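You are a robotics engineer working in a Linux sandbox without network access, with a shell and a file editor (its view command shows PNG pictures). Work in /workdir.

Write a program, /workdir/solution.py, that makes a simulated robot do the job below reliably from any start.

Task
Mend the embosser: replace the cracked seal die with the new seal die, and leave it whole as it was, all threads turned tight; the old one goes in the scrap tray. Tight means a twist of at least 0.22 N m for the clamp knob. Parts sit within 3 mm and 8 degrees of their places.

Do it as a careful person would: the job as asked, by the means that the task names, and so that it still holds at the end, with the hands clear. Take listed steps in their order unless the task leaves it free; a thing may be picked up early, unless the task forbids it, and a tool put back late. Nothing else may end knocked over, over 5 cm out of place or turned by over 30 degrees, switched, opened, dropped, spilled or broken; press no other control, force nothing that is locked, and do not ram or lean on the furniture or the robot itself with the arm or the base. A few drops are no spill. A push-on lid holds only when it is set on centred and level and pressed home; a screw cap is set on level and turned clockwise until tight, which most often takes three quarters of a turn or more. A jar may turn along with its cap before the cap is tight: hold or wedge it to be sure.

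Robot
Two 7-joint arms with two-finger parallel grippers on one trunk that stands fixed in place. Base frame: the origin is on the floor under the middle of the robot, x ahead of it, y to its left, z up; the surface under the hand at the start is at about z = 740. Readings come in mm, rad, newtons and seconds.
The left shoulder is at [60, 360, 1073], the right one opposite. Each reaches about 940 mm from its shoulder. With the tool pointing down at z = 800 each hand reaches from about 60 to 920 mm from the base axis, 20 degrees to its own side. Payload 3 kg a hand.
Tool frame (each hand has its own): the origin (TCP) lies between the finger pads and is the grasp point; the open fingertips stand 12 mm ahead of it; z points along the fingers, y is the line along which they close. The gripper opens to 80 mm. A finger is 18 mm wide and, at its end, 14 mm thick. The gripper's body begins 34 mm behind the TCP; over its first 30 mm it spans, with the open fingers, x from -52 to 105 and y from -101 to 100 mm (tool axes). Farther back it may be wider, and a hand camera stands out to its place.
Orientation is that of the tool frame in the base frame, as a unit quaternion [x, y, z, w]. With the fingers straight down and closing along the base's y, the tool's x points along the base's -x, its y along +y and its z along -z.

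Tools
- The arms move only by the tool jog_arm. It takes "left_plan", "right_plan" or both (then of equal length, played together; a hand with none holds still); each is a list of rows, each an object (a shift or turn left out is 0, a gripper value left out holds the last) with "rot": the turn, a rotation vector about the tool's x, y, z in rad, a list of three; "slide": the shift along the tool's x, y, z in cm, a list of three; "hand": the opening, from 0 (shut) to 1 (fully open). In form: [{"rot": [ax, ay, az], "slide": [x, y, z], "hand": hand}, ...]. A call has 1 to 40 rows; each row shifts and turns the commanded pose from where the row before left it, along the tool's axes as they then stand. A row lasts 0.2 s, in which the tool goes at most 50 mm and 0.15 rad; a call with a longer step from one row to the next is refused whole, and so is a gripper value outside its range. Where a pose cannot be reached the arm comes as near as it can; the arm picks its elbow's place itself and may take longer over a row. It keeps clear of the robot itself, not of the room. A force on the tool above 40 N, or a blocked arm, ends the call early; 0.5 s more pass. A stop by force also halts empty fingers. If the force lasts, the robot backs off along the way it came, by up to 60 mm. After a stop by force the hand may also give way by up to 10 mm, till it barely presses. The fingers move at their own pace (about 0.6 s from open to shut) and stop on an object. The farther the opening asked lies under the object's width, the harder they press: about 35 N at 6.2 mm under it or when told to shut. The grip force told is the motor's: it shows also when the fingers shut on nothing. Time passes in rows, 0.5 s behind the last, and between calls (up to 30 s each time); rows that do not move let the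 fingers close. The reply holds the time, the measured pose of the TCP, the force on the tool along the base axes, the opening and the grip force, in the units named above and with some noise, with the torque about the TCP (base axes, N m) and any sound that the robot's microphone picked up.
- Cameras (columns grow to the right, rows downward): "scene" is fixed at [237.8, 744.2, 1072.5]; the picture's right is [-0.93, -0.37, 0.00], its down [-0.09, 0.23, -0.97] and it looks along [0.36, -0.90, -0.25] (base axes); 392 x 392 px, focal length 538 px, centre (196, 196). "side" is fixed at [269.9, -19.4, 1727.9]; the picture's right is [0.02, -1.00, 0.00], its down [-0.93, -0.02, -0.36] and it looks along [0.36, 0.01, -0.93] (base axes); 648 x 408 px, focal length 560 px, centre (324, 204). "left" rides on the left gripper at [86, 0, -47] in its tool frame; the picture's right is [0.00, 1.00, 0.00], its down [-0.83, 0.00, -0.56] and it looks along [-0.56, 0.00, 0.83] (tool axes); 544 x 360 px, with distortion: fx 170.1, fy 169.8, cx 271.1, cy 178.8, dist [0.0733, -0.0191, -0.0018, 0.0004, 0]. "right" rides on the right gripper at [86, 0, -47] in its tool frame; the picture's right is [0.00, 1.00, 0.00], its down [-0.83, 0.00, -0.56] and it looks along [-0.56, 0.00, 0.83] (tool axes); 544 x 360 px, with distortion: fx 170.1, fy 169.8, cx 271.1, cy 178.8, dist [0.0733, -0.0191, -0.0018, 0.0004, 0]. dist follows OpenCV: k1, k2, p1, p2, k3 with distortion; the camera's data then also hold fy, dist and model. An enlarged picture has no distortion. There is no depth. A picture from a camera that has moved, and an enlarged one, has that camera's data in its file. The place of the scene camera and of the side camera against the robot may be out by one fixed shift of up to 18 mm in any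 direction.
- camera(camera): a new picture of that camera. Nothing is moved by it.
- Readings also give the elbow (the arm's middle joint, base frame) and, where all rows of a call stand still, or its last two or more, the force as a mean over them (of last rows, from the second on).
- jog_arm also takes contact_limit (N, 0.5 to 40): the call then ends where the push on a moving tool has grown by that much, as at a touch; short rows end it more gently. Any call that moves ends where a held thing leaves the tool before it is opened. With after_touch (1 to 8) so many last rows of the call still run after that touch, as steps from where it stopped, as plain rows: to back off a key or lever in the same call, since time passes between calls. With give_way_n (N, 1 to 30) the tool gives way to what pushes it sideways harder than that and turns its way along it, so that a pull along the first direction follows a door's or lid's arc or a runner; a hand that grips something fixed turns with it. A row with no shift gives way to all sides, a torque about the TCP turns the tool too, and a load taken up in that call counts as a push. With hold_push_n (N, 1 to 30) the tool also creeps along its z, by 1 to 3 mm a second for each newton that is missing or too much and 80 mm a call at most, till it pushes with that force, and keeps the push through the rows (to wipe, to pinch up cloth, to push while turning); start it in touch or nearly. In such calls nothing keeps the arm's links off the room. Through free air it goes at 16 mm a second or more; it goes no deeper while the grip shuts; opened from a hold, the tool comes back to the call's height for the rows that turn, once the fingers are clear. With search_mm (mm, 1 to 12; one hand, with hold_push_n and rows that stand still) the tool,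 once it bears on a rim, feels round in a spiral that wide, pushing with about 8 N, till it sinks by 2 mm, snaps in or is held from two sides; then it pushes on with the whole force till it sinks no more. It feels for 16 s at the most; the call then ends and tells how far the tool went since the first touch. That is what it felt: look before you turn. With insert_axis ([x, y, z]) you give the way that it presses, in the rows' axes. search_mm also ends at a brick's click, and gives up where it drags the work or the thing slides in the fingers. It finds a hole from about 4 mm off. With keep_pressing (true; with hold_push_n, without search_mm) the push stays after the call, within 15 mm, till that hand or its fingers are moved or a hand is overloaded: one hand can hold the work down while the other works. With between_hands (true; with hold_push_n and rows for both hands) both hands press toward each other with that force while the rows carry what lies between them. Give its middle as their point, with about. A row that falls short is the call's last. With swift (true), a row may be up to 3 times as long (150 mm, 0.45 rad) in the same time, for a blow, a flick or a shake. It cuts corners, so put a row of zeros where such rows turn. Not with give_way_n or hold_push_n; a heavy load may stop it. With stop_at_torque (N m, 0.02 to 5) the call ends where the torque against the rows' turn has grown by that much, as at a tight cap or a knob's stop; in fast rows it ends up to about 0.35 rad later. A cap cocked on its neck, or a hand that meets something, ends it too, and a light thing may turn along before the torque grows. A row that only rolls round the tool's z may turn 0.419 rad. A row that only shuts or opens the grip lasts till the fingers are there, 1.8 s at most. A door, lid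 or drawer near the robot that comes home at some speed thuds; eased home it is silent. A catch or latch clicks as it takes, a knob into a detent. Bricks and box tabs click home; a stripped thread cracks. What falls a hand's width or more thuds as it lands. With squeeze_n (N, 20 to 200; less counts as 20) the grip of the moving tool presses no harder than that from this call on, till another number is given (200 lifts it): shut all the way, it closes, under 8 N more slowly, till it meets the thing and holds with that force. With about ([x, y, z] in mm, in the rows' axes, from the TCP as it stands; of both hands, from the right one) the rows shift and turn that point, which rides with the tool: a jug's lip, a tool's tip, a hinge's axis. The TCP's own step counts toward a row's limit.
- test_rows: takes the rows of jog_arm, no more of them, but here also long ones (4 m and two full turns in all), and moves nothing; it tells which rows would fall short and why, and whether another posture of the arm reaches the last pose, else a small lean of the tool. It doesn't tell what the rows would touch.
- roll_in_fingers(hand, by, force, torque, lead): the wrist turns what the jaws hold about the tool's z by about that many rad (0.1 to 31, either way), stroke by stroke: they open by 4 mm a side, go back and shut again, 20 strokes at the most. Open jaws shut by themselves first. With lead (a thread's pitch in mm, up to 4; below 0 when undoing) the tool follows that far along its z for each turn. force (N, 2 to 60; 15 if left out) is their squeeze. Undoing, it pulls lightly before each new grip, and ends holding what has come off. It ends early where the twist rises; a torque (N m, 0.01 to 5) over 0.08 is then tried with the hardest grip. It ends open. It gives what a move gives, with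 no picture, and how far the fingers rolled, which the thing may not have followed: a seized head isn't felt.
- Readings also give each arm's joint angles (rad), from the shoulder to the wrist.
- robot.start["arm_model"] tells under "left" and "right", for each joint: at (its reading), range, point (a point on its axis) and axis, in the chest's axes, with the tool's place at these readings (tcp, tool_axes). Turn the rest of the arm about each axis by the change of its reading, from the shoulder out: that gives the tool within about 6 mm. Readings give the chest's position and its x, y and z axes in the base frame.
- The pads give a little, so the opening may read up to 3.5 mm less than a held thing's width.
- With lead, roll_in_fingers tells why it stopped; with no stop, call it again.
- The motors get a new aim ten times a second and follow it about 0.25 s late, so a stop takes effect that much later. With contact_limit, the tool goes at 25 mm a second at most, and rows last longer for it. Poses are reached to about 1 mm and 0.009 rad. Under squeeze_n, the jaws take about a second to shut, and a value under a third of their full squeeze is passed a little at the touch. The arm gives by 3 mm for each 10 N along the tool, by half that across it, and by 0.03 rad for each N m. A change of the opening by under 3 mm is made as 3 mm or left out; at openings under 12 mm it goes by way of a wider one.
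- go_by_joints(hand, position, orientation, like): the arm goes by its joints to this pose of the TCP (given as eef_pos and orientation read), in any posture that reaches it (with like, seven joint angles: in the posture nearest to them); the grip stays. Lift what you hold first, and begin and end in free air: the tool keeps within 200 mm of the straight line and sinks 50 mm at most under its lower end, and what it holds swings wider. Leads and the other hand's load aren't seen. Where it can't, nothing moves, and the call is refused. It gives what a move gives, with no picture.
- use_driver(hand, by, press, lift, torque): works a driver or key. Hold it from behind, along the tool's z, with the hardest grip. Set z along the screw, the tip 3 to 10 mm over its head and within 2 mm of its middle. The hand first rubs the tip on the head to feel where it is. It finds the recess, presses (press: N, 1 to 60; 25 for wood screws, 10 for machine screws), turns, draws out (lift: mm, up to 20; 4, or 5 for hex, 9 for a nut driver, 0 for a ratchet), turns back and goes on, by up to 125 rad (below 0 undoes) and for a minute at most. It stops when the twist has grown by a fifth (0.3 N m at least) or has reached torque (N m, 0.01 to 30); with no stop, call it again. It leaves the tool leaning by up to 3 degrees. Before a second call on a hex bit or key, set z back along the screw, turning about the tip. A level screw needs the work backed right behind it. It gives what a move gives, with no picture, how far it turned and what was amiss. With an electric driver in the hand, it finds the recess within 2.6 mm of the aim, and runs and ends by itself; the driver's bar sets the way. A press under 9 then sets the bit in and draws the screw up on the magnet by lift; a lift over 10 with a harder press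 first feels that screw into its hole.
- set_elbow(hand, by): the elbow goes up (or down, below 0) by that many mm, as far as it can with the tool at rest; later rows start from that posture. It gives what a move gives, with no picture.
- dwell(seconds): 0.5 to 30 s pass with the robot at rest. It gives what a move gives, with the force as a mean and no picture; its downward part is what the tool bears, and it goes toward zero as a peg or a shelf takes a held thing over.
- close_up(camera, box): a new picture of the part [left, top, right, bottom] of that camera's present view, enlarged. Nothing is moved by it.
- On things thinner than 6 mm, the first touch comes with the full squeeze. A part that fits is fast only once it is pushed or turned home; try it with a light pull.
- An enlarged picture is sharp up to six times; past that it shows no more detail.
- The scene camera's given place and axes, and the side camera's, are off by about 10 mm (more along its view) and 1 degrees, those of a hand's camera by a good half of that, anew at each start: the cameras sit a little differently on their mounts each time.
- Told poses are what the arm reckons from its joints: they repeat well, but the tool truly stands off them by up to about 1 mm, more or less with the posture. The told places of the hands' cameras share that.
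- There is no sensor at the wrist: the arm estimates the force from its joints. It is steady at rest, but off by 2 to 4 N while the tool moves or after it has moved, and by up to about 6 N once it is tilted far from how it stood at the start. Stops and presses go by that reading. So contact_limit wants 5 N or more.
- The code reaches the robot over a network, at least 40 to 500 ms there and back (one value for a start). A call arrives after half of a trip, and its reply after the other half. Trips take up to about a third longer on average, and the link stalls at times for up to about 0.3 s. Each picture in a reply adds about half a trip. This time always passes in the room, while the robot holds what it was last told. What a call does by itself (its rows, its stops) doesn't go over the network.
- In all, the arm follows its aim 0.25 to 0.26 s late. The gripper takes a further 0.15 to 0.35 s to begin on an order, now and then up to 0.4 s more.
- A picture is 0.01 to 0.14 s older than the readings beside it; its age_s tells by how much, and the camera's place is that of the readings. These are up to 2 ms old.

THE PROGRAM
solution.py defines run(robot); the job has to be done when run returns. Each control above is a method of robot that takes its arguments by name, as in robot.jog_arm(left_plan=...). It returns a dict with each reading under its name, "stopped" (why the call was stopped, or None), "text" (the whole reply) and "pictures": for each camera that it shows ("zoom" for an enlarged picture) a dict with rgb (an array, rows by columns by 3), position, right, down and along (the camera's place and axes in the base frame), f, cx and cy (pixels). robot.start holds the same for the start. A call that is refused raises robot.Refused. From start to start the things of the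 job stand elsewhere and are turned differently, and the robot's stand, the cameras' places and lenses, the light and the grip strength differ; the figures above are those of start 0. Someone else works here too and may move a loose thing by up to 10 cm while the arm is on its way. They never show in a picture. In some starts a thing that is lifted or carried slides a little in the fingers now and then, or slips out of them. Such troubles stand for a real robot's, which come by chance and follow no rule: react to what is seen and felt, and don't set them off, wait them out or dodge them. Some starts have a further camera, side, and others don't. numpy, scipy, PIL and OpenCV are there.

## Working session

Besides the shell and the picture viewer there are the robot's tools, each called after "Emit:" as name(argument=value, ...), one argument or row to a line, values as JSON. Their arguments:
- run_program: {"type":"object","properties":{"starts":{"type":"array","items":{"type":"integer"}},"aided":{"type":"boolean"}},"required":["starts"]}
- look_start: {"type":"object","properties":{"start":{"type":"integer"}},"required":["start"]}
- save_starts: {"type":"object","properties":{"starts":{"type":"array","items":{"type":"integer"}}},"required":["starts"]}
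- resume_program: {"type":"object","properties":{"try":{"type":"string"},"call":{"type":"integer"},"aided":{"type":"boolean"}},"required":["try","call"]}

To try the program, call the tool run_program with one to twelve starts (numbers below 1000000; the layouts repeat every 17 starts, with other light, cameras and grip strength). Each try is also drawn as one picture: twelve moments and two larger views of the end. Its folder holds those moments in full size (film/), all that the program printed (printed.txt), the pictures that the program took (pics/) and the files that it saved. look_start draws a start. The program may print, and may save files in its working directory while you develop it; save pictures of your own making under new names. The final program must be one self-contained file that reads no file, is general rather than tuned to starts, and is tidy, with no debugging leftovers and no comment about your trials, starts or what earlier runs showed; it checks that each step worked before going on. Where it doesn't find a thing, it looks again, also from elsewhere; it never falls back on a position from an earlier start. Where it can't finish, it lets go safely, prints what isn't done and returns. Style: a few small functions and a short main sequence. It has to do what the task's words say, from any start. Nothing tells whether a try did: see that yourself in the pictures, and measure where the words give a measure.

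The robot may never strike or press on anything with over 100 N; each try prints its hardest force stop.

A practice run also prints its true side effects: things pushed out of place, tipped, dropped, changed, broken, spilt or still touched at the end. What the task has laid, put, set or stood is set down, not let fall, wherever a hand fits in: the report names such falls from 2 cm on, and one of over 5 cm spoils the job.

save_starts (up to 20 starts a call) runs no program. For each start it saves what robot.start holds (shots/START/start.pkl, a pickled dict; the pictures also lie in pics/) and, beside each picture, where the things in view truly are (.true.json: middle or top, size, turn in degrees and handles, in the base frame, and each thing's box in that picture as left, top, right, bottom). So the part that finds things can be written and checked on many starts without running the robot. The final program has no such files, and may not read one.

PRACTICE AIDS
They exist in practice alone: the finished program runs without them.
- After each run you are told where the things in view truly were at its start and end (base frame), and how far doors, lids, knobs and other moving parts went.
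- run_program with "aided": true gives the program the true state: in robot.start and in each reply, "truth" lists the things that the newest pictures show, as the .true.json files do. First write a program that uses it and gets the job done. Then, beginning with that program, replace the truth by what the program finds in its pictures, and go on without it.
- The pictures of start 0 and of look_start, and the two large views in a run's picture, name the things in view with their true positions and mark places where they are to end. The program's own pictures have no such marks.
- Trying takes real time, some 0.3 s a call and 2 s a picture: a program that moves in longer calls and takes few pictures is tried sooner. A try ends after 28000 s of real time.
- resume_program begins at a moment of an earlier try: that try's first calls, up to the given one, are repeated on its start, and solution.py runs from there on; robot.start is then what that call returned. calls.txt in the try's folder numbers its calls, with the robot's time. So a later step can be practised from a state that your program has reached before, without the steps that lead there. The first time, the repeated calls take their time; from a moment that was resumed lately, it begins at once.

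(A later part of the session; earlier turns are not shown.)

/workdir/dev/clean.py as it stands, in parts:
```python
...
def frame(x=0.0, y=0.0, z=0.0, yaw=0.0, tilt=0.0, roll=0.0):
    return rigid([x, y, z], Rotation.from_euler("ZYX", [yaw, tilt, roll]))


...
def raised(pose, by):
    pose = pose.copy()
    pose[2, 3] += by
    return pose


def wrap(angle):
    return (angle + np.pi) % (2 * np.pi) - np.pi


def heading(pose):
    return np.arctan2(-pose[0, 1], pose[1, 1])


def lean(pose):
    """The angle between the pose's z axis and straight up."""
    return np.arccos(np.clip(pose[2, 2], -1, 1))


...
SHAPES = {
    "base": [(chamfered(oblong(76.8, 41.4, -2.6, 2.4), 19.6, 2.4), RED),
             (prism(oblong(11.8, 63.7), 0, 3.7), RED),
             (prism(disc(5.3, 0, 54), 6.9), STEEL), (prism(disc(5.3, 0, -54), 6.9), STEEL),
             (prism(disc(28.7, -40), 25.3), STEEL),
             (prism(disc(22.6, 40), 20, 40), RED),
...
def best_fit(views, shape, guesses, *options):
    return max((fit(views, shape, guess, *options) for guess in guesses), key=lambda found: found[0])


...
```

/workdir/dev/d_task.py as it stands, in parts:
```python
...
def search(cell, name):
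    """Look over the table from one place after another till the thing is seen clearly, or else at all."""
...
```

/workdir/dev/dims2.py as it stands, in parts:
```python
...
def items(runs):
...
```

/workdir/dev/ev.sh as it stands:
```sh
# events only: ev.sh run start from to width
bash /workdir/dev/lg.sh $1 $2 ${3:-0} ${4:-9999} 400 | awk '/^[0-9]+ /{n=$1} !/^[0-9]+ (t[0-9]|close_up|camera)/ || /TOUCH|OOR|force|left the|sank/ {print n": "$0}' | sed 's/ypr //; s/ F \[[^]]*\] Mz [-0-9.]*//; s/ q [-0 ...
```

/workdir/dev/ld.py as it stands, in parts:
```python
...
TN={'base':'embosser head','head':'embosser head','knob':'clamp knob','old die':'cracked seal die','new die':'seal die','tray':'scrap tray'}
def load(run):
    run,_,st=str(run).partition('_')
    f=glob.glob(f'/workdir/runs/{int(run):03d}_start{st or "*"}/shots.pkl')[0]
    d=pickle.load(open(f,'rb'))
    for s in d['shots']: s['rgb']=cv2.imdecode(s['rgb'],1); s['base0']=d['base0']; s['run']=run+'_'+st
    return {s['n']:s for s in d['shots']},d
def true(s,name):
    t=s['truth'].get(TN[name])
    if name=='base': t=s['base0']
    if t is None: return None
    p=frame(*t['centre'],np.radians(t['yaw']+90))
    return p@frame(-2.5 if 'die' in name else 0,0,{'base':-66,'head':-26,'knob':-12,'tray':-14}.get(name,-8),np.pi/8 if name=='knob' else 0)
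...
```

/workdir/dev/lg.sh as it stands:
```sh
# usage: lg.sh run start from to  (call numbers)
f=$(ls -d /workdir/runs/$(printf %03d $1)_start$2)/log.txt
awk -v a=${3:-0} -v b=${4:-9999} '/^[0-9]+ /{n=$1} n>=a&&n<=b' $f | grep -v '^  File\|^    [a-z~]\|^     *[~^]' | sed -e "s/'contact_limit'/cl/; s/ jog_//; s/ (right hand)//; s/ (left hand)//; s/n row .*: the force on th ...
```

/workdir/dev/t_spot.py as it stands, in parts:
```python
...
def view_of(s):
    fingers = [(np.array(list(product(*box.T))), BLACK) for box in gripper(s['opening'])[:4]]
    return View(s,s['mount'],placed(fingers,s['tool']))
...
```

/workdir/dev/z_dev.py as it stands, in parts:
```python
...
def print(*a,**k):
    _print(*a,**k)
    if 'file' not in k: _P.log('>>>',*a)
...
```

View /workdir/runs/032_start16/film.png

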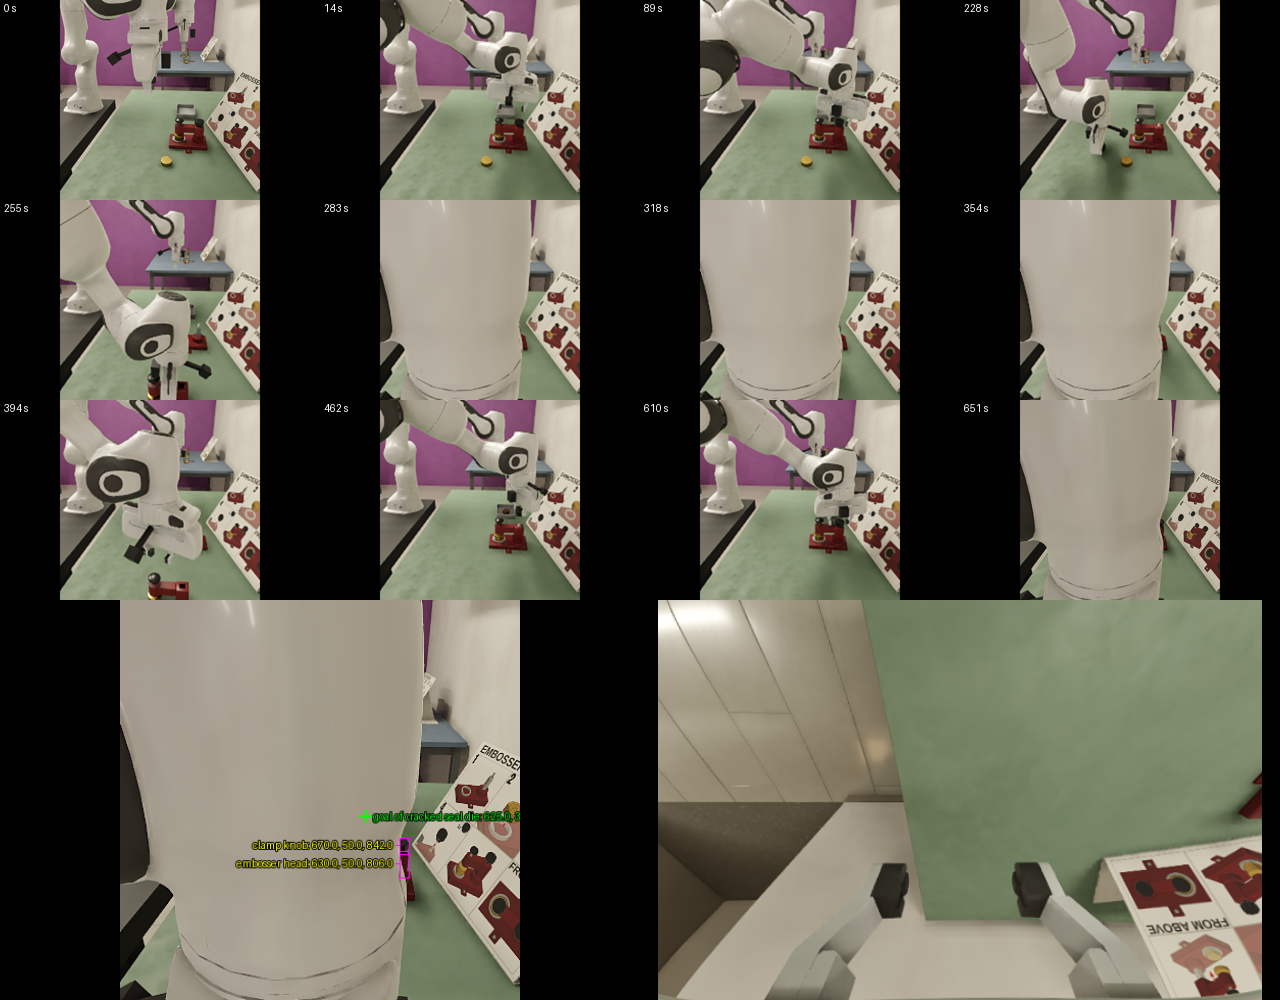

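```bash
cd /workdir && grep -n "in_tray\|calibrate [lr]\|>>>" runs/032_start16/log.txt | cut -c1-200; grep -B3 "in_tray" runs/032_start16/log.txt | cut -c1-200; bash dev/ev.sh 32 31 0 9999 190
```

```text
20:   calibrate right [] base at [629.5  49.6 740. ] ypr [0.1 0.  0. ] ERR [-0.5 -0.4 -0. ] 0.1 [-1.1  1.5  0.2] [0.5  0.41 0.05] 2.1s
81:   calibrate left [] base at [630.4  49.8 740. ] ypr [ 0.2  0.  -0. ] ERR [ 0.4 -0.2 -0. ] 0.2 [-7.   4.4 11.5] [-0.55 -0.21 -0.11] 1.2s
111:   in_tray True
160:>>> Trying again: the head slipped out of the fingers
233:>>> The embosser is mended.
   measure True [0.91] old die at [626.  331.1 744. ] ypr [-29.2   0.   -0. ] ERR [0.2 0.9 0. ] -0.2 0.1s
78 close_up left < measure g
   measure True [0.96] tray at [625.7 330.6 740. ] ypr [ 0.1 -0.  -0. ] ERR [0.7 0.6 0. ] 0.1 0.1s
   in_tray True
1:  spot base 7 [0.89] base at [6.351e+02 5.000e-01 7.400e+02] [0. 0. 0.] ERR [5.1 0.5 0. ] 0.0 1.1s
1:  spot tray 7 [0.94] tray at [626. 278.3 740. ] [0. 0. 0.] ERR [ 1. -1.7 0. ] 0.0 0.1s
1:  spot new die 7 [0.91] new die at [ 527. -127.4 740. ] [180. 0. 0.] ERR [7.5 5. 0. ] -14.0 0.1s
2:  route knob table -> table right grip w35 grasp yaw -0 lean 0 goal [530. 140. 740.] yaw -0 lean 0 0.3s
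5:  spot base 7 [0.82] base at [628.4 4. 740. ] [0. 0. 0.] ERR [-1.6 4. 0. ] 0.0 0.8s
12:  spot new die 7 [0.82 0.97] new die at [ 520.2 -133.4 740. ] [180. 0. 0.] ERR [ 0.7 -1. 0. ] -14.0 0.1s
12:  spot tray 0 [0] 0.0s
12:  calibrate right [] base at [ 6.302e+02 -3.000e-01 7.400e+02] [-0. -0. -0.] ERR [ 0.2 -0.3 0. ] -0.0 [ 1.2 7.1 -1.7] [ 0.42 0.08 -1.05] 1.9s
12:  route knob table -> table right grip w35 grasp yaw -0 lean 0 goal [530. 140. 740.] yaw -0 lean 0 0.2s
17: 17 roll t92 r {'by': -31 'lead': -1.25 'force': 30} [670.1 0.0 850.5] yaw -117 op 54.2 0.0 ['fingers rolled: -13.282' 'strokes: 6']
18: 18 roll t168 r {'by': -31 'lead': -1.25 'force': 30} [670.0 -0.4 853.7] yaw -117 op 54.2 0.0 ['fingers rolled: -15.708' 'strokes: 6']
19: 19 roll t213 r {'by': -31 'lead': -1.25 'force': 30} [670.4 -0.5 860.4] yaw -116 op 35.1 30.2 it has come off its thread and is still held ['fingers rolled: -9.425' 'strokes: 4']
21:  route knob table -> table right grip w35 grasp yaw -0 lean 0 goal [530. 140. 740.] yaw -0 lean 0 0.1s
24:  load [1.0 0.99 0.99] EXPECT knob at [529.3 140.3 760.1] [-0.1 -0.1 0.1] ERR [ 0.3 0.3 -0.9] 0.4 
24:  FIT knob at [528.9 140. 761.4] [ 0. -0.5 0. ] ERR [-0.1 -0. 0.4] 0.5
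29:  measure True [0.97] knob at [530.7 140.2 740. ] [-0.6 -0. 0. ] ERR [-0.3 0.2 0. ] -0.1 0.1s
29:  route head table -> table right grip w28 grasp yaw 180 lean 0 goal [441. -10. 740.] yaw -0 lean 0 0.1s
29:  route head table -> table right grip w28 grasp yaw 180 lean 0 goal [441. -10. 740.] yaw -0 lean 0 0.1s
37:  route head table -> table right grip w28 grasp yaw -180 lean 0 goal [441. -10. 740.] yaw -0 lean 0 0.1s
41:  load [0.75 0.78 0.74] EXPECT head at [441.5 -9. 759.8] [-0.1 -0.1 0.2] ERR [0.5 0. 0.8] -0.1 
41:  FIT head at [441.7 -9.4 759.6] [ 0.2 -0.7 0.1] ERR [ 0.7 -0.4 0.6] 0.2
43: 43 t259 r 3 {cl: 6} [447.4 -9.8 781.5] yaw -180 op 28.1 29.9 TOUCH 
46:  measure True [0.92] head at [441.3 -10.1 740. ] [-0.1 -0. 0. ] ERR [ 0.3 -0.1 0. ] -0.1 0.1s
46:  route old die tray -> tray left grip w41 grasp yaw -0 lean 0 goal [626. 278. 744.] yaw -30 lean 0 0.4s
57:  spot new die 0 [0.82 0] 0.0s
57:  spot tray 7 [0.77] tray at [625.8 285.1 740. ] [0. 0. 0.] ERR [0.8 5.1 0. ] 0.0 0.2s
57:  calibrate left [] base at [629.9 -0.8 740. ] [-0.2 -0. -0. ] ERR [-0.1 -0.8 -0. ] -0.2 [ 0.7 2.2 -6.9] [ 0.27 -0.26 0.45] 1.2s
59:  spot tray 7 [0.92] tray at [627.1 280. 740. ] [0. 0. 0.] ERR [2.1 0. 0. ] 0.0 0.3s
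60:  measure True [0.98 0.98 0.98] tray at [625.2 279.1 740. ] [-0.2 -0. -0. ] ERR [ 0.2 -0.9 0. ] -0.2 0.1s
60:  route old die tray -> tray left grip w41 grasp yaw -0 lean 0 goal [625. 279. 744.] yaw -30 lean 0 0.2s
66:  route old die tray -> tray left grip w41 grasp yaw -0 lean 0 goal [625. 279. 744.] yaw -150 lean 0 0.1s
68: 68 t307 l 19 [599.8 78.7 810.3] yaw -43 op 0.0 16.4 stopped in row 6: the held thing left the tool 
68: >>> Trying again: the old die slipped out of the fingers
72:  spot old die 0 [0.63] 1.2s
75:  spot old die 21 [0.83] old die at [556.2 178.2 755.8] [ 0. -90. 0.] MID [548.6 178.2 758.2] lean 90 TRUE [548.0 181.0 758.0] yaw -78.0 tilt 90 (n75) 0.6s
77:  spot old die 21 [0.81] old die at [542.7 177.2 755.8] [-150. -90. 0.] MID [549.3 181. 758.2] lean 90 TRUE [548.0 181.0 758.0] yaw -78.0 tilt 90 (n77) 0.5s
83:  examine True [0.97 0.97 0.97 0.97 0.96 0.96 0.96 0.75 'of 21'] old die at [540.4 178.9 755.2] [110.6 -89.3 81.6] MID [547.8 180.5 757.6] lean 90 TRUE [548.0 181.0 758.0] yaw -78.0 tilt 
83:  route old die tray -> table right grip w39 grasp yaw 1 lean 90 goal [ 598. -340. 756.] yaw -0 lean 90 0.4s
87:  spot tray 7 [0.96] tray at [625.2 278.9 740. ] [0. 0. 0.] ERR [ 0.2 -1.1 0. ] 0.0 0.3s
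88:  measure True [0.91 0.92 0.91] tray at [626.8 279.8 740. ] [0.1 0. 0. ] ERR [ 1.8 -0.2 -0. ] 0.1 0.1s
88:  route old die tray -> table right grip w39 grasp yaw 1 lean 90 goal [ 598. -340. 756.] yaw -0 lean 90 0.3s
92:  measure True [0.91] old die at [540.8 179.1 755.2] [111.4 -89.3 81.6] MID [548.2 180.8 757.6] lean 90 TRUE [548.0 181.0 758.0] yaw -78.0 tilt 90 (n92) 0.1s
96:  route old die tray -> table right grip w16 grasp yaw 1 lean 90 goal [ 598. -340. 756.] yaw -0 lean 90 0.1s
100:  load [0.71 0.65 0.74 0.68 0.63 0.15 0.75 0.72 0.75] EXPECT old die at [ 597.4 -340.2 774.7] [ 32.5 -89.7 -32.5] MID [ 589.8 -340.2 777.1] lean 90 TRUE [589.0 -342.0 778.0] yaw 48.0 til
100:  FIT old die at [ 593.1 -344.6 775.7] [ 54. -81.2 -88.2] MID [ 586.8 -340.4 777.5] lean 90 TRUE [589.0 -342.0 778.0] yaw 48.0 tilt 90 (n100)
102: 102 t380 r 3 {cl: 6} [592.9 -337.9 759.3] yaw 82 op 16.0 30.3 TOUCH 
106:  spot old die 21 [0.88] old die at [ 600.3 -338.2 755.8] [ 0. -90. 0.] MID [ 592.7 -338.2 758.2] lean 90 TRUE [593.0 -339.0 758.0] yaw 82.0 tilt 90 (n106) 0.6s
112:  examine True [1.0 1.0 0.99 0.99 0.73 0.73 0.73 0.72 'of 21'] old die at [ 600.8 -340.5 755.2] [ 28.1 -89.7 -36.1] MID [ 593.2 -339.4 757.7] lean 90 TRUE [593.0 -339.0 758.0] yaw 82.0 t
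112:  route old die tray -> table right grip w41 grasp yaw -0 lean 60 goal [ 590. -340. 744.] yaw 90 lean 15 0.6s
114:  spot tray 0 [0.58] 0.4s
115: 115 set_ t413 r {'by': 300} [553.1 200.4 867.1] yaw -131 op 26.9 0.1 ['right OOR: row 1']
118:  spot tray 7 [0.94] tray at [625. 278.7 740. ] [0. 0. 0.] ERR [-0. -1.3 0. ] 0.0 0.3s
120:  spot tray 7 [0.95] tray at [628.2 280. 740. ] [0. 0. 0.] ERR [ 3.2 -0. 0. ] 0.0 0.2s
121:  measure True [0.74 0.74 0.74] tray at [627.9 280.1 740. ] [0. 0. 0.] ERR [2.9 0.1 0. ] 0.0 0.1s
121:  route old die tray -> table right grip w41 grasp yaw -0 lean 60 goal [ 591. -339. 744.] yaw 45 lean 15 0.5s
125:  measure True [0.77] old die at [ 601.7 -340.3 755.2] [ 27.8 -89.7 -36.1] MID [ 594.2 -339.2 757.7] lean 90 TRUE [593.0 -339.0 758.0] yaw 82.0 tilt 90 (n125) 0.1s
129:  route old die tray -> table right grip w41 grasp yaw 0 lean 60 goal [ 621. -339. 744.] yaw 45 lean 15 0.1s
133:  load [1.0 1.0 1.0 1.0 1.0 1.0 1.0 1.0 1.0] EXPECT old die at [ 621.6 -338.8 764.6] [ 45.1 -15.1 0.2] MID [ 620.2 -340.2 772.5] lean 15 TRUE [623.0 -338.0 774.0] yaw 135.0 tilt 165 (n13
133:  FIT old die at [ 622.3 -339.2 766.3] [ 45. -15.1 0.1] MID [ 620.9 -340.6 774.2] lean 15 TRUE [623.0 -338.0 774.0] yaw 135.0 tilt 165 (n133)
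139:  spot old die 21 [0.93] old die at [ 626.3 -340.3 740. ] [60. 0. 0.] MID [ 626.4 -339.8 747.6] lean 0 TRUE [628.0 -337.0 748.0] yaw 134.0 tilt 180 (n139) 0.6s
145:  examine True [0.98 0.98 0.97 0.62 0.62 0.59 0.54 0.51 'of 21'] old die at [ 626.1 -339.3 739.8] [44.2 0.4 -0.4] MID [ 626.1 -339.3 747.4] lean 1 TRUE [628.0 -337.0 748.0] yaw 134.0 til
145:  route old die tray -> tray right grip w41 grasp yaw -0 lean 22 goal [628. 280. 744.] yaw -150 lean 0 0.7s
147:  spot tray 0 [0.61] 0.4s
150:  spot tray 7 [0.94] tray at [624.7 277.9 740. ] [0. 0. 0.] ERR [-0.3 -2.1 0. ] 0.0 0.3s
152:  spot tray 7 [0.96] tray at [625.6 279.6 740. ] [0. 0. 0.] ERR [ 0.6 -0.4 0. ] 0.0 0.2s
153:  measure True [0.86 0.86 0.88] tray at [627. 280. 740.] [0. 0. 0.] ERR [2. 0. 0.] 0.0 0.1s
153:  route old die tray -> tray right grip w41 grasp yaw -0 lean 22 goal [627. 280. 744.] yaw 30 lean 0 0.7s
157:  measure True [0.96] old die at [ 626. -339. 739.8] [43.7 0.4 -0.4] MID [ 626.1 -338.9 747.4] lean 1 TRUE [628.0 -337.0 748.0] yaw 134.0 tilt 180 (n157) 0.1s
161:  route old die tray -> tray right grip w41 grasp yaw -0 lean 22 goal [627. 280. 744.] yaw 30 lean 0 0.0s
165:  measure True [0.8] tray at [627.6 279.7 740. ] [-0. 0. 0.] ERR [ 2.6 -0.3 0. ] -0.0 0.1s
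166:  load [0.52 0.51 0.53 0.52 0.52 0.51 0.54 0.53 0.52] EXPECT old die at [625.9 280.9 787.8] [29.8 0.1 -0.2] MID [626.1 281. 795.4] lean 0 TRUE [628.0 281.0 796.0] yaw 120.0 tilt 180 (n16
166:  FIT old die at [625.6 279.9 788.2] [29.8 -0.1 -0.1] MID [625.8 280. 795.8] lean 0 TRUE [628.0 281.0 796.0] yaw 120.0 tilt 180 (n166)
171:  measure True [0.91] old die at [627.2 281. 744. ] [30.5 0. 0. ] MID [627.3 281.1 751.6] lean 0 TRUE [629.0 282.0 752.0] yaw 120.0 tilt 180 (n171) 0.1s
172:  measure True [0.93] tray at [627. 280. 740.] [0. 0. 0.] ERR [ 2. -0. 0.] 0.0 0.1s
172:  in_tray True
172:  route new die embosser -> embosser right grip w41 grasp yaw -15 lean 0 goal [590. -0. 760.] yaw -0 lean 0 0.3s
174:  spot new die 7 [0.97] new die at [ 519.8 -133.3 740. ] [180. 0. 0.] ERR [ 0.4 -0.9 0. ] -14.0 0.1s
175:  measure True [0.97 0.96 0.73 0.68 0.6 0.6 0.63 0.82] new die at [ 519.3 -133.3 740. ] [-166.1 0. -0. ] ERR [-0.2 -0.9 0. ] -0.1 0.2s
175:  route new die embosser -> embosser right grip w41 grasp yaw -30 lean 0 goal [590. -0. 760.] yaw -0 lean 0 0.1s
179:  measure True [0.86] new die at [ 519.5 -133. 740. ] [-164.9 -0. -0. ] ERR [ 0. -0.6 0. ] 1.1 0.1s
183:  route new die embosser -> embosser right grip w41 grasp yaw -30 lean 0 goal [590. -0. 760.] yaw -0 lean 0 0.0s
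187:  load [1.0 1.0 1.0 1.0 1.0 1.0 1.0 1.0 1.0] EXPECT new die at [5.902e+02 3.000e-01 7.858e+02] [-0.1 0. -0.2] ERR [-0.3 0.2 -0.2] 0.9 
187:  FIT new die at [5.896e+02 3.000e-01 7.866e+02] [-1.3 0.1 -0.1] ERR [-0.9 0.3 0.6] -0.3
189: 189 t558 r 5 {cl: 5} [589.7 -0.3 779.4] yaw -29 op 41.3 30.5 TOUCH 
192:  seated True [0.95 0.79] new die at [ 5.911e+02 -7.000e-01 7.603e+02] [ 0.2 -1.1 -0.6] ERR [0.6 0.3 0.3] 0.2 off [1.03 0.02]
192:  route head embosser -> embosser right grip w28 grasp yaw 180 lean 0 goal [630. -0. 780.] yaw -0 lean 0 0.0s
194:  spot head 7 [0.89] head at [441.9 -10.4 740. ] [0. 0. 0.] ERR [ 0.9 -0.4 0. ] 0.0 0.5s
195:  measure True [0.74 0.74 0.74] head at [441.3 -10.2 740. ] [ 0.1 -0. -0. ] ERR [ 0.3 -0.2 0. ] 0.1 0.1s
195:  route head embosser -> embosser right grip w28 grasp yaw 180 lean 0 goal [630. -0. 780.] yaw -0 lean 0 0.0s
198:  measure True [0.92] head at [441.2 -10.2 740. ] [-0.1 -0. -0. ] ERR [ 0.2 -0.2 0. ] -0.1 0.1s
202:  route head embosser -> embosser right grip w28 grasp yaw 180 lean 0 goal [630. -0. 780.] yaw -0 lean 0 0.0s
205:  load [0.61 0.61 0.61] EXPECT head at [629.9 0. 864.1] [-0.1 0.3 -0.5] ERR [-0.1 1. 0.1] -0.1 
205:  FIT head at [629.3 -1.2 864.3] [-0.4 0.7 -0.4] ERR [-0.7 -0.2 0.3] -0.4
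207: 207 t589 r 25 {cl: 5} [636.5 0.2 867.7] yaw -180 op 28.1 30.2 row 11: the force on the tool changed by as much as was asked 
208: 208 t597 r 5 {'hold_push_n': 2 'search_mm': 3} [635.4 -0.1 837.7] yaw -180 op 28.1 29.9 d in row 5: it sank and bears again or is held from two sides ['the right tool went since the fir
209: 209 t598 r 7 {cl: 5} [635.5 -0.4 836.8] yaw -180 op 28.1 30.3 TOUCH 
210: 210 t604 r 5 {'hold_push_n': 2 'search_mm': 3} [636.2 -0.5 822.3] yaw -180 op 28.1 29.7 d in row 5: it sank and bears again or is held from two sides ['the right tool went since the fir
211: 211 t606 r 2 {cl: 5} [636.2 -0.6 822.3] yaw -180 op 28.1 30.2 TOUCH 
214:  seated True [0.99 0.92] head at [ 6.303e+02 -5.000e-01 7.794e+02] [-0.2 -0.7 0.3] ERR [ 0.3 -0.5 -0.6] -0.2 off [0.67 0.01]
214:  route knob embosser -> embosser right grip w35 grasp yaw 135 lean 0 goal [670. -0. 837.] yaw -0 lean 0 0.2s
218:  spot knob 5 [0.9] knob at [531.5 139.4 740. ] [-72. 0. 0.] ERR [ 0.5 -0.6 0. ] 18.5 0.1s
219:  measure True [0.85 0.84 0.83] knob at [531.8 140. 740. ] [-90.2 0. 0. ] ERR [ 0.8 -0. 0. ] 0.3 0.1s
219:  route knob embosser -> embosser right grip w35 grasp yaw 180 lean 0 goal [670. -0. 837.] yaw -0 lean 0 0.1s
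223:  measure False [0.0] knob at [531.8 140. 740. ] [-90.2 0. 0. ] ERR [13.8 90. 0. ] 5.3 0.1s
223: >>> Trying again: the knob has been moved
225:  route knob embosser -> embosser right grip w35 grasp yaw 180 lean 0 goal [670. -0. 837.] yaw -0 lean 0 0.2s
227:  spot knob 0 [0.59] 0.0s
230:  spot knob 5 [0.83] knob at [518.2 47.9 740. ] [144. 0. 0.] ERR [ 0.2 -2.1 -0. ] 14.5 0.1s
232:  spot knob 5 [0.93] knob at [519.3 49.1 740. ] [72. 0. 0.] ERR [ 1.3 -0.9 0. ] -12.5 0.0s
233:  measure True [0.74 0.74 0.74] knob at [518.3 49.6 740. ] [83.5 0. 0. ] ERR [ 0.3 -0.4 0. ] -1.0 0.1s
233:  route knob embosser -> embosser right grip w35 grasp yaw -90 lean 0 goal [670. -0. 837.] yaw 45 lean 0 0.1s
237:  measure True [0.9] knob at [517.5 49.7 740. ] [84. -0. -0.] ERR [-0.5 -0.3 0. ] -0.5 0.1s
241:  route knob embosser -> embosser right grip w35 grasp yaw -90 lean 0 goal [670. -0. 837.] yaw 45 lean 0 0.0s
245:  load [0.96 0.93 0.95] EXPECT knob at [ 6.702e+02 -1.000e-01 8.640e+02] [44.8 0.4 0.1] ERR [-0.8 -0.1 -1. ] 0.3 
245:  FIT knob at [6.703e+02 3.000e-01 8.649e+02] [44.6 0.5 -0.1] ERR [-0.7 0.3 -0.1] 0.1
247: 247 t656 r 6 {cl: 5} [669.5 0.4 861.4] yaw -45 op 34.7 30.6 TOUCH 
248: 248 t660 r 5 {'hold_push_n': 5 'search_mm': 3} [669.5 0.4 861.4] yaw -45 op 34.7 29.9 d in row 5: it sank and bears again or is held from two sides ['the right tool went since the first
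249: 249 t661 r 3 {cl: 5} [669.5 0.4 861.4] yaw -45 op 34.7 30.6 TOUCH 
250: 250 t664 r 5 {'hold_push_n': 5 'search_mm': 3} [669.5 0.4 861.4] yaw -45 op 34.7 29.9 d in row 5: it sank and bears again or is held from two sides ['the right tool went since the first
251: 251 t666 r 3 {cl: 5} [669.5 0.4 861.4] yaw -45 op 34.7 30.0 TOUCH 
252: 252 t669 r 5 {'hold_push_n': 5 'search_mm': 3} [669.5 0.4 861.4] yaw -45 op 34.7 30.1 d in row 5: it sank and bears again or is held from two sides ['the right tool went since the first
253: 253 t670 r 3 {cl: 5} [669.5 0.4 861.4] yaw -45 op 34.7 30.4 TOUCH 
254: 254 t674 r 5 {'hold_push_n': 5 'search_mm': 3} [669.5 0.4 861.4] yaw -45 op 34.7 30.4 d in row 5: it sank and bears again or is held from two sides ['the right tool went since the first
254: >>> Trying again: the knob did not go into its place
254:  route knob table -> table right grip w35 grasp yaw -90 lean 0 goal [ 560. -190. 740.] yaw 45 lean 0 0.1s
258:  load [1.0 1.0 0.99] EXPECT knob at [ 559.1 -190.3 759.8] [45.2 0.1 -0. ] ERR [-0.9 0.7 4.8] -0.3 
258:  FIT knob at [ 559. -190.2 755.5] [45.2 0. 0.1] ERR [-1. 0.8 0.5] -0.3
263:  measure True [0.92] knob at [ 560.1 -190.2 740. ] [44.3 0. -0. ] ERR [ 0.1 -0.2 0. ] -0.2 0.1s
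263:  route knob embosser -> embosser right grip w35 grasp yaw -90 lean 0 goal [670. -0. 837.] yaw 45 lean 0 0.2s
265:  spot knob 5 [0.93] knob at [ 560.7 -190.9 740. ] [72. 0. 0.] ERR [ 0.7 -0.9 0. ] -17.5 0.0s
266:  measure True [0.94 0.94 0.94] knob at [ 560.1 -190.3 740. ] [44.8 0. 0. ] ERR [ 0.1 -0.3 0. ] 0.3 0.1s
266:  route knob embosser -> embosser right grip w35 grasp yaw 90 lean 0 goal [670. -0. 837.] yaw 45 lean 0 0.1s
270:  measure True [0.97] knob at [ 560.7 -191.1 740. ] [44.5 0. 0. ] ERR [ 0.7 -1.1 0. ] 0.0 0.1s
274:  route knob embosser -> embosser right grip w35 grasp yaw 90 lean 0 goal [670. -0. 837.] yaw -45 lean 0 0.0s
276: 276 t707 r 12 [620.6 -86.8 850.1] yaw 85 op 0.0 22.9 stopped in row 7: the held thing left the tool 
276: >>> Trying again: the knob slipped out of the fingers
280:  spot knob 35 [0.86] knob at [492.9 -37.5 763.8] [180. 0. 180.] MID [492.9 -37.5 751.9] lean 180 TRUE [494.0 -40.0 752.0] yaw 177.0 tilt 0 (n280) 3.8s
282:  spot knob 35 [0.92] knob at [497. -37.2 763.8] [-150. 0. -180.] MID [497.1 -37.2 751.9] lean 180 TRUE [494.0 -40.0 752.0] yaw 177.0 tilt 0 (n282) 2.1s
288:  examine True [0.97 0.96 0.96 0.96 0.96 0.96 0.96 0.96 'of 35'] knob at [495.4 -40.1 739.5] [-70.4 -1.1 2.5] ERR [ 1.4 -0.1 -0.5] 0.2 2.4s
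288:  route knob embosser -> embosser left grip w35 grasp yaw 90 lean 0 goal [670. -0. 837.] yaw 67 lean 0 0.2s
290:  route knob embosser -> embosser left grip w35 grasp yaw 90 lean 0 goal [670. -1. 837.] yaw 67 lean 0 0.1s
294:  measure True [1.0] knob at [494.7 -40.3 739.5] [-70.6 -1.1 2.5] ERR [ 0.7 -0.3 -0.5] -0.1 0.1s
298: 298 t757 l 4 [493.4 -40.9 777.8] yaw 19 op 25.0 0.1 stopped in row 4: the held thing left the tool 
298: >>> Trying again: the knob slipped out of the fingers
302:  spot knob 35 [0.96] knob at [498.2 -40. 763.8] [-165. 0. -180.] MID [498.4 -40.1 751.9] lean 180 TRUE [495.0 -41.0 752.0] yaw 178.0 tilt 0 (n302) 4.4s
308:  examine True [0.93 0.93 0.93 0.93 0.93 0.93 0.93 0.93 'of 35'] knob at [495. -41. 739.4] [-114.5 1.5 1.4] ERR [-0. -0. -0.6] -0.0 2.2s
308:  route knob embosser -> embosser left grip w35 grasp yaw 135 lean 0 goal [670. -1. 837.] yaw 22 lean 0 0.1s
309: 309 set_ t782 l {'by': 300} [528.2 -57.1 932.3] yaw 151 op 46.0 0.1 ['left OOR: row 1']
309:  route knob embosser -> embosser left grip w35 grasp yaw 135 lean 0 goal [670. -1. 837.] yaw 22 lean 0 0.1s
313:  measure True [1.0] knob at [494.4 -41.2 739.4] [-114.8 1.5 1.4] ERR [-0.6 -0.2 -0.6] -0.3 0.1s
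317:  route knob embosser -> embosser left grip w35 grasp yaw 135 lean 0 goal [670. -1. 837.] yaw -90 lean 0 0.0s
321:  load [0.97 0.97 0.97] EXPECT knob at [670.5 -1.1 864.7] [-89.9 -0.1 0.4] ERR [ 0.5 -0.1 -0.3] -0.4 
321:  FIT knob at [ 6.708e+02 -8.000e-01 8.639e+02] [-90. -0.1 0.4] ERR [ 0.8 0.2 -1.1] -0.5
323: 323 t807 l 6 {cl: 5} [668.9 -1.9 861.3] yaw 45 op 35.1 30.4 iTOUCH 
324: 324 t812 l 5 {'hold_push_n': 5 'search_mm': 3} [669.3 -0.7 855.1] yaw 45 op 35.1 30.3 ed in row 5: it sank and bears again or is held from two sides ['the left tool went since the first
325: 325 t813 l 1 {cl: 5} [669.3 -0.7 855.1] yaw 45 op 35.1 30.0 iTOUCH 
328: 328 roll t884 l {'by': 31 'lead': 1.25 'force': 15 'torque': 0.35} [669.5 -0.2 853.3] yaw 124 op 53.8 0.1 ['fingers rolled: 20.595' 'strokes: 7']
329: 329 roll t948 l {'by': 31 'lead': 1.25 'force': 15 'torque': 0.35} [669.8 -0.4 850.8] yaw 114 op 53.8 0.0 ['fingers rolled: 15.882' 'strokes: 6']
330: 330 roll t974 l {'by': 31 'lead': 1.25 'force': 15 'torque': 0.35} [670.0 -0.2 850.8] yaw -147 op 54.2 0.0 the twist at the wrist rose to the torque asked for ['fingers rolled: 1.117' '
332:  seated True [0.75 0.78 0.78 0.79 0.8 0.79] knob at [6.711e+02 1.000e-01 8.310e+02] [-7.1 -0.1 -0.2] ERR [1.1 0.1 1. ] 3.4 off [1.9 0.51]
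332: >>> The embosser is mended.
```

```bash
cd /workdir && bash dev/lg.sh 32 31 243 258 330; echo; n=$(grep -n "did not go into" runs/032_start36/log.txt | cut -d: -f1); sed -n "$((n-16)),$((n+12))p" runs/032_start36/log.txt | cut -c1-380
```

```text
243 t651 r 7 [669.8 -0.3 900.0] yaw -45 F [0.2 0.9 -0.5] Mz 0.04 op 34.7 30.5 q 0.3 0.7 0.2 1.4 
244 t653 r 1 [670.2 0.5 883.8] yaw -45 F [0.4 0.6 -1.4] Mz 0.25 op 34.7 30.0 q 0.3 0.7 0.2 1.4 
245 close_up right < inspect_load inspect_load
 load [0.96 0.93 0.95] EXPECT knob at [ 6.702e+02 -1.000e-01 8.640e+02] ypr [44.8 0.4 0.1] ERR [-0.8 -0.1 -1. ] 0.3 
 FIT knob at [6.703e+02 3.000e-01 8.649e+02] ypr [44.6 0.5 -0.1] ERR [-0.7 0.3 -0.1] 0.1
246 t654 r 2 [670.1 -0.7 869.9] yaw -45 F [-1.0 0.8 0.8] Mz 0.11 op 34.7 29.3 q 0.3 0.7 0.2 1.4 
247 t656 r 6 {cl: 5} [669.5 0.4 861.4] yaw -45 F [-0.1 0.9 -0.7] Mz 0.32 op 34.7 30.6 q 0.3 0.7 0.2 1.4 TOUCH 
248 t660 r 5 {'hold_push_n': 5 'search_mm': 3} [669.5 0.4 861.4] yaw -45 F [0.6 0.3 -0.5] Mz 0.34 op 34.7 29.9 q 0.4 0.7 0.2 1.4 d in row 5: it sank and bears again or is held from two sides ['the right tool went since the first touch: [0.0 0.0 0.0]']
249 t661 r 3 {cl: 5} [669.5 0.4 861.4] yaw -45 F [0.6 0.3 -0.9] Mz 0.35 op 34.7 30.6 q 0.4 0.7 0.2 1.4 TOUCH 
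250 t664 r 5 {'hold_push_n': 5 'search_mm': 3} [669.5 0.4 861.4] yaw -45 F [1.0 0.9 -0.7] Mz 0.17 op 34.7 29.9 q 0.4 0.7 0.2 1.4 d in row 5: it sank and bears again or is held from two sides ['the right tool went since the first touch: [0.0 0.0 0.0]']
251 t666 r 3 {cl: 5} [669.5 0.4 861.4] yaw -45 F [1.0 0.6 -1.2] Mz 0.17 op 34.7 30.0 q 0.4 0.7 0.2 1.4 TOUCH 
252 t669 r 5 {'hold_push_n': 5 'search_mm': 3} [669.5 0.4 861.4] yaw -45 F [0.2 0.1 0.0] Mz 0.21 op 34.7 30.1 q 0.4 0.7 0.2 1.4 d in row 5: it sank and bears again or is held from two sides ['the right tool went since the first touch: [0.0 0.0 0.0]']
253 t670 r 3 {cl: 5} [669.5 0.4 861.4] yaw -45 F [0.4 0.0 -0.4] Mz 0.2 op 34.7 30.4 q 0.4 0.7 0.2 1.4 TOUCH 
254 t674 r 5 {'hold_push_n': 5 'search_mm': 3} [669.5 0.4 861.4] yaw -45 F [0.2 0.3 -0.6] Mz 0.06 op 34.7 30.4 q 0.4 0.7 0.2 1.4 d in row 5: it sank and bears again or is held from two sides ['the right tool went since the first touch: [0.0 0.0 0.0]']
>>> Trying again: the knob did not go into its place
 route knob table -> table right grip w35 grasp yaw -90 lean 0 goal [ 560. -190. 740.] yaw 45 lean 0 0.1s
255 t675 r 1 [670.1 1.8 885.1] yaw -45 F [0.7 1.0 0.9] Mz 0.09 op 34.7 30.2 q 0.4 0.7 0.2 1.4 
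256 t678 r 9 [558.9 -191.2 876.8] yaw -45 F [1.3 1.4 -0.7] Mz 0.12 op 34.7 29.3 q 0.1 0.3 0.2 1.2 
257 t679 r 4 [558.9 -190.2 778.7] yaw -45 F [-0.9 0.4 0.2] Mz 0.13 op 34.7 29.9 q 0.2 0.5 0.1 1.2 
258 close_up right < inspect_load inspect_load
 load [1.0 1.0 0.99] EXPECT knob at [ 559.1 -190.3 759.8] ypr [45.2 0.1 -0. ] ERR [-0.9 0.7 4.8] -0.3 
 FIT knob at [ 559. -190.2 755.5] ypr [45.2 0. 0.1] ERR [-1. 0.8 0.5] -0.3

   route knob embosser -> embosser left grip w35 grasp yaw -135 lean 0 goal [770.  -0. 837.] yaw 90 lean 0 0.0s
176 jog_ t484 l 5  [559.1, 49.0, 900.0] yaw -50 F [0.6, -1.6, -2.5] Mz -0.17 op 34.6 28.4 q 0.4 0.3 0.2 -0.2  
177 jog_ t486 l 9  [769.8, -2.5, 899.5] yaw -45 F [0.4, -0.9, -2.1] Mz -0.27 op 34.6 28.2 q 0.4 1.1 0.2 -0.3  
178 jog_ t488 l 1  [769.9, -1.1, 884.7] yaw -45 F [0.0, -0.8, -1.4] Mz -0.18 op 34.6 27.5 q 0.4 1.1 0.1 -0.3  
179 close_up left < inspect_load inspect_load
   load [0.23, 0.55, 0.23] EXPECT knob at [7.707e+02 1.000e-01 8.654e+02] ypr [89.9 -0.2  0.1] ERR [ 1.7  0.1 10.4] -0.6 
        FIT knob at [766.8   2.2 858.3] ypr [89.  -0.  -0.2] ERR [-2.2  2.2  3.3] -1.5
180 jog_ t489 l 2  [773.2, -3.4, 875.5] yaw -44 F [-0.7, -1.5, -1.7] Mz -0.04 op 34.6 28.2 q 0.4 1.2 0.1 -0.3  
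181 jog_ t491 l 6 {'contact_limit': 5} [773.5, -3.6, 873.6] yaw -44 F [0.2, -1.4, -1.9] Mz -0.02 op 34.6 27.8 q 0.4 1.2 0.1 -0.3 in row 4 (left hand): the force on the tool changed by as much as was asked 
182 jog_ t497 l 5 {'hold_push_n': 5, 'search_mm': 3} [770.8, -0.8, 867.5] yaw -44 F [-1.2, -0.7, -1.0] Mz -0.02 op 34.6 28.4 q 0.4 1.1 0.1 -0.3 ed in row 5 (left hand): it sank and bears again, or is held from two sides ['the left tool went since the first touch: [-2.7, 2.5, -6.2]']
183 jog_ t499 l 3 {'contact_limit': 5} [770.7, -0.8, 867.5] yaw -44 F [-1.2, -0.4, -1.3] Mz -0.02 op 34.6 28.3 q 0.4 1.1 0.1 -0.3 in row 3 (left hand): the force on the tool changed by as much as was asked 
184 jog_ t516 l 5 {'hold_push_n': 5, 'search_mm': 3} [770.4, -1.1, 867.5] yaw -44 F [1.3, 1.0, 3.5] Mz -0.08 op 34.6 27.8 q 0.4 1.1 0.1 -0.3  ['the left tool went since the first touch: [-0.4, -0.3, 0.0]']
185 jog_ t518 l 3 {'contact_limit': 5} [770.4, -1.1, 867.4] yaw -44 F [2.4, -0.1, -1.4] Mz -0.1 op 34.6 28.2 q 0.4 1.1 0.1 -0.3 in row 3 (left hand): the force on the tool changed by as much as was asked 
186 jog_ t535 l 5 {'hold_push_n': 5, 'search_mm': 3} [771.3, -0.8, 867.3] yaw -43 F [-5.1, -1.0, 4.5] Mz -0.32 op 34.6 28.2 q 0.4 1.2 0.1 -0.3  ['the left tool went since the first touch: [0.9, 0.6, 0.1]']
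187 jog_ t536 l 3 {'contact_limit': 5} [771.4, -0.9, 867.3] yaw -44 F [-2.6, -1.1, -1.0] Mz -0.29 op 34.6 27.9 q 0.4 1.2 0.1 -0.3 in row 3 (left hand): the force on the tool changed by as much as was asked 
188 jog_ t541 l 5 {'hold_push_n': 5, 'search_mm': 3} [770.2, -0.8, 867.7] yaw -43 F [2.8, -1.0, -1.2] Mz -0.12 op 34.6 28.1 q 0.4 1.1 0.1 -0.2 ed in row 5 (left hand): it sank and bears again, or is held from two sides ['the left tool went since the first touch: [-1.1, -0.2, 0.1]']
>>> Trying again: the knob did not go into its place
   route knob table -> table left grip w35 grasp yaw -134 lean 0 goal [ 590. -130.  740.] yaw 45 lean 0 0.1s
189 jog_ t543 l 2  [770.0, -1.0, 899.9] yaw -43 F [0.6, 0.2, -2.2] Mz -0.22 op 34.2 27.6 q 0.4 1.1 0.1 -0.2  
190 jog_ t545 l 9  [590.7, -133.9, 899.5] yaw -89 F [0.4, -0.3, -3.4] Mz -0.04 op 34.2 28.1 q 0.5 0.8 0.3 -0.7  
191 jog_ t547 l 5  [589.7, -135.2, 787.4] yaw -89 F [0.8, -0.7, -2.1] Mz -0.14 op 34.2 28.4 q 0.5 0.9 0.3 -0.6  
192 close_up left < inspect_load inspect_load
   load [0.79, 0.82, 0.71] EXPECT knob at [ 589.8 -130.5  761. ] ypr [44.6 -0.4  0.1] ERR [0.8 3.5 8. ] -0.9 
        FIT knob at [ 589.6 -132.1  754.4] ypr [45.2 -0.2  0.1] ERR [0.6 1.9 1.4] -0.3
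193 jog_ t549 l 2  [590.4, -132.7, 778.5] yaw -90 F [0.3, -1.0, -2.1] Mz 0.0 op 34.2 27.5 q 0.5 1.0 0.3 -0.7  
194 jog_ t550 l 3 {'contact_limit': 6} [590.1, -133.3, 773.8] yaw -90 F [-0.7, -1.3, -1.4] Mz 0.03 op 34.2 28.3 q 0.5 1.0 0.3 -0.7  
195 jog_ t551 l 1  [589.8, -133.2, 772.5] yaw -90 F [0.1, -1.3, -2.6] Mz -0.02 op 46.4 0.0 q 0.5 1.0 0.3 -0.7  
196 jog_ t553 l 5  [589.2, -132.3, 832.5] yaw -90 F [1.1, -1.2, -2.3] Mz -0.39 op 46.4 0.3 q 0.5 0.9 0.3 -0.7  
197 close_up left < measure g
```

```bash
cd /workdir && cat > dev/t_load.py <<'E'
import sys; sys.path.insert(0,'/workdir/dev')
from t_spot import *
L=[]
for f in sorted(glob.glob('/workdir/runs/02[2-7]_*/shots.pkl')+glob.glob('/workdir/runs/03[1-9]_*/shots.pkl')):
    m=re.search(r'/0(\d+)_start(\d+)',f); S,d=load(m[1]+'_'+m[2])
    for n,s in S.items():
        if 'inspect_load' in s['stack'][-3:] and s['held']:
            name=s['held'][0]; t=s['truth'].get(TN[name]); pose=s['tool']@s['held'][1]
            if t is None or t['n']!=n or t.get('tilt',0)>8 or lean(pose)>0.1: continue
            L.append((s,name,pose,true(s,name)))
pickle.dump(L,open('/tmp/load.pkl','wb')); print(len(L))
E
python3 dev/t_load.py; cat > dev/t_load2.py <<'E'
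import sys; sys.path.insert(0,'/workdir/dev')
from t_spot import *
L=pickle.load(open('/tmp/load.pkl','rb')); E={}
for s,name,pose,T in L:
    v=view_of(s); out=[]
    for zs in ((0,-3.5,3.5),(0,-3.5,3.5,-7,-10.5)):
        guesses=[raised(pose,z)@frame(yaw=yaw) for z,yaw in product(zs,(0,-0.15,0.15) if 'die' in name else (0,))]
        seen,found=best_fit([v],SHAPES[name],guesses,[2,2,2,0.015,0.015,0.1])
        if seen<=0.5: found=pose
        out.append((round(seen,2),np.round((found-T)[:3,3],1)))
    e0=np.round((pose-T)[:3,3],1)
    E.setdefault(name,[]).append([norm(e0),norm(out[0][1]),norm(out[1][1])])
    if norm(e0)>2.5 or max(norm(o[1]) for o in out)>2.3: print(s['run'],s['n'],name,e0,'tilt',s['truth'][TN[name]].get('tilt'),'dyaw %.0f'%np.degrees(wrap(heading(pose)-heading(T))),out)
for k,v in E.items(): print(k,len(v),np.round(np.mean(v,0),2),np.round(np.max(v,0),1))
E
python3 dev/t_load2.py
```

```text
266
22_25 24 knob [ 0.2 -0.2 -1. ] tilt 1 dyaw 158 [(np.float64(0.67), array([-3.6, -1.7,  4.3])), (np.float64(0.71), array([ 1.6,  0.4, -1.9]))]
22_26 25 knob [0.7 0.7 0.3] tilt 1 dyaw 157 [(np.float64(0.81), array([ 1.1,  0.8, -0.9])), (np.float64(0.86), array([ 1.8,  1.1, -1.4]))]
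23_15 25 knob [-1.6  0.6  3.7] tilt 0 dyaw -180 [(np.float64(1.0), array([-2. ,  0.6,  0.5])), (np.float64(1.0), array([-2. ,  0.6,  0.5]))]
26_1 67 knob [ 0.1  0.6 -1.1] tilt 1 dyaw 45 [(np.float64(0.81), array([-1.9,  0.6,  1.2])), (np.float64(0.81), array([-1.9,  0.6,  1.2]))]
26_8 24 knob [0.4 0.2 3.6] tilt 0 dyaw -180 [(np.float64(1.0), array([-0.1, -0.2, -0.2])), (np.float64(1.0), array([-0.1, -0.2, -0.2]))]
27_1 61 knob [-0.2  0.1  0.4] tilt 1 dyaw 45 [(np.float64(0.8), array([-4.4,  0.1,  3.6])), (np.float64(0.8), array([-4.4,  0.1,  3.6]))]
27_4 25 knob [0.1 0.3 3.1] tilt 0 dyaw 180 [(np.float64(1.0), array([-1.2,  0.5, -0.2])), (np.float64(1.0), array([-1.2,  0.5, -0.2]))]
27_8 24 knob [-0.8  0.1  4.3] tilt 0 dyaw -180 [(np.float64(1.0), array([-1. , -0.3,  0.3])), (np.float64(1.0), array([-1. , -0.3,  0.3]))]
31_11 48 head [ 1.6 -0.3  9.3] tilt 0 dyaw -1 [(np.float64(0.8), array([ 1.6, -1. ,  0.8])), (np.float64(0.81), array([ 1.6, -1. ,  0.7]))]
32_16 155 knob [ 1.  -0.9  4.2] tilt 0 dyaw 0 [(np.float64(0.97), array([ 1.7, -0.2,  0.8])), (np.float64(0.97), array([ 1.7, -0.2,  0.8]))]
32_31 258 knob [-0.9  0.7  4.8] tilt 0 dyaw -90 [(np.float64(1.0), array([-1. ,  0.8,  0.5])), (np.float64(1.0), array([-1. ,  0.8,  0.5]))]
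32_36 179 knob [ 1.7  0.1 10.4] tilt 2 dyaw -91 [(np.float64(0.55), array([-2.2,  2.2,  3.3])), (np.float64(0.74), array([-0.8,  0.2, -0. ]))]
32_36 192 knob [0.8 3.5 8. ] tilt 1 dyaw -91 [(np.float64(0.82), array([0.6, 1.9, 1.4])), (np.float64(0.82), array([0.6, 1.6, 1.2]))]
32_39 93 new die [-1.5 -0.5 -0.4] tilt 0 dyaw -0 [(np.float64(1.0), array([-2.3, -1.3,  0.4])), (np.float64(1.0), array([-2.3, -1.3,  0.4]))]
knob 89 [1.52 1.07 1.07] [10.5  5.9  5.7]
head 91 [1.01 0.9  0.92] [9.4 2.2 2.2]
old die 38 [0.94 0.75 0.75] [2.4 1.7 1.7]
new die 48 [0.83 1.17 1.16] [1.6 2.7 2.7]
```

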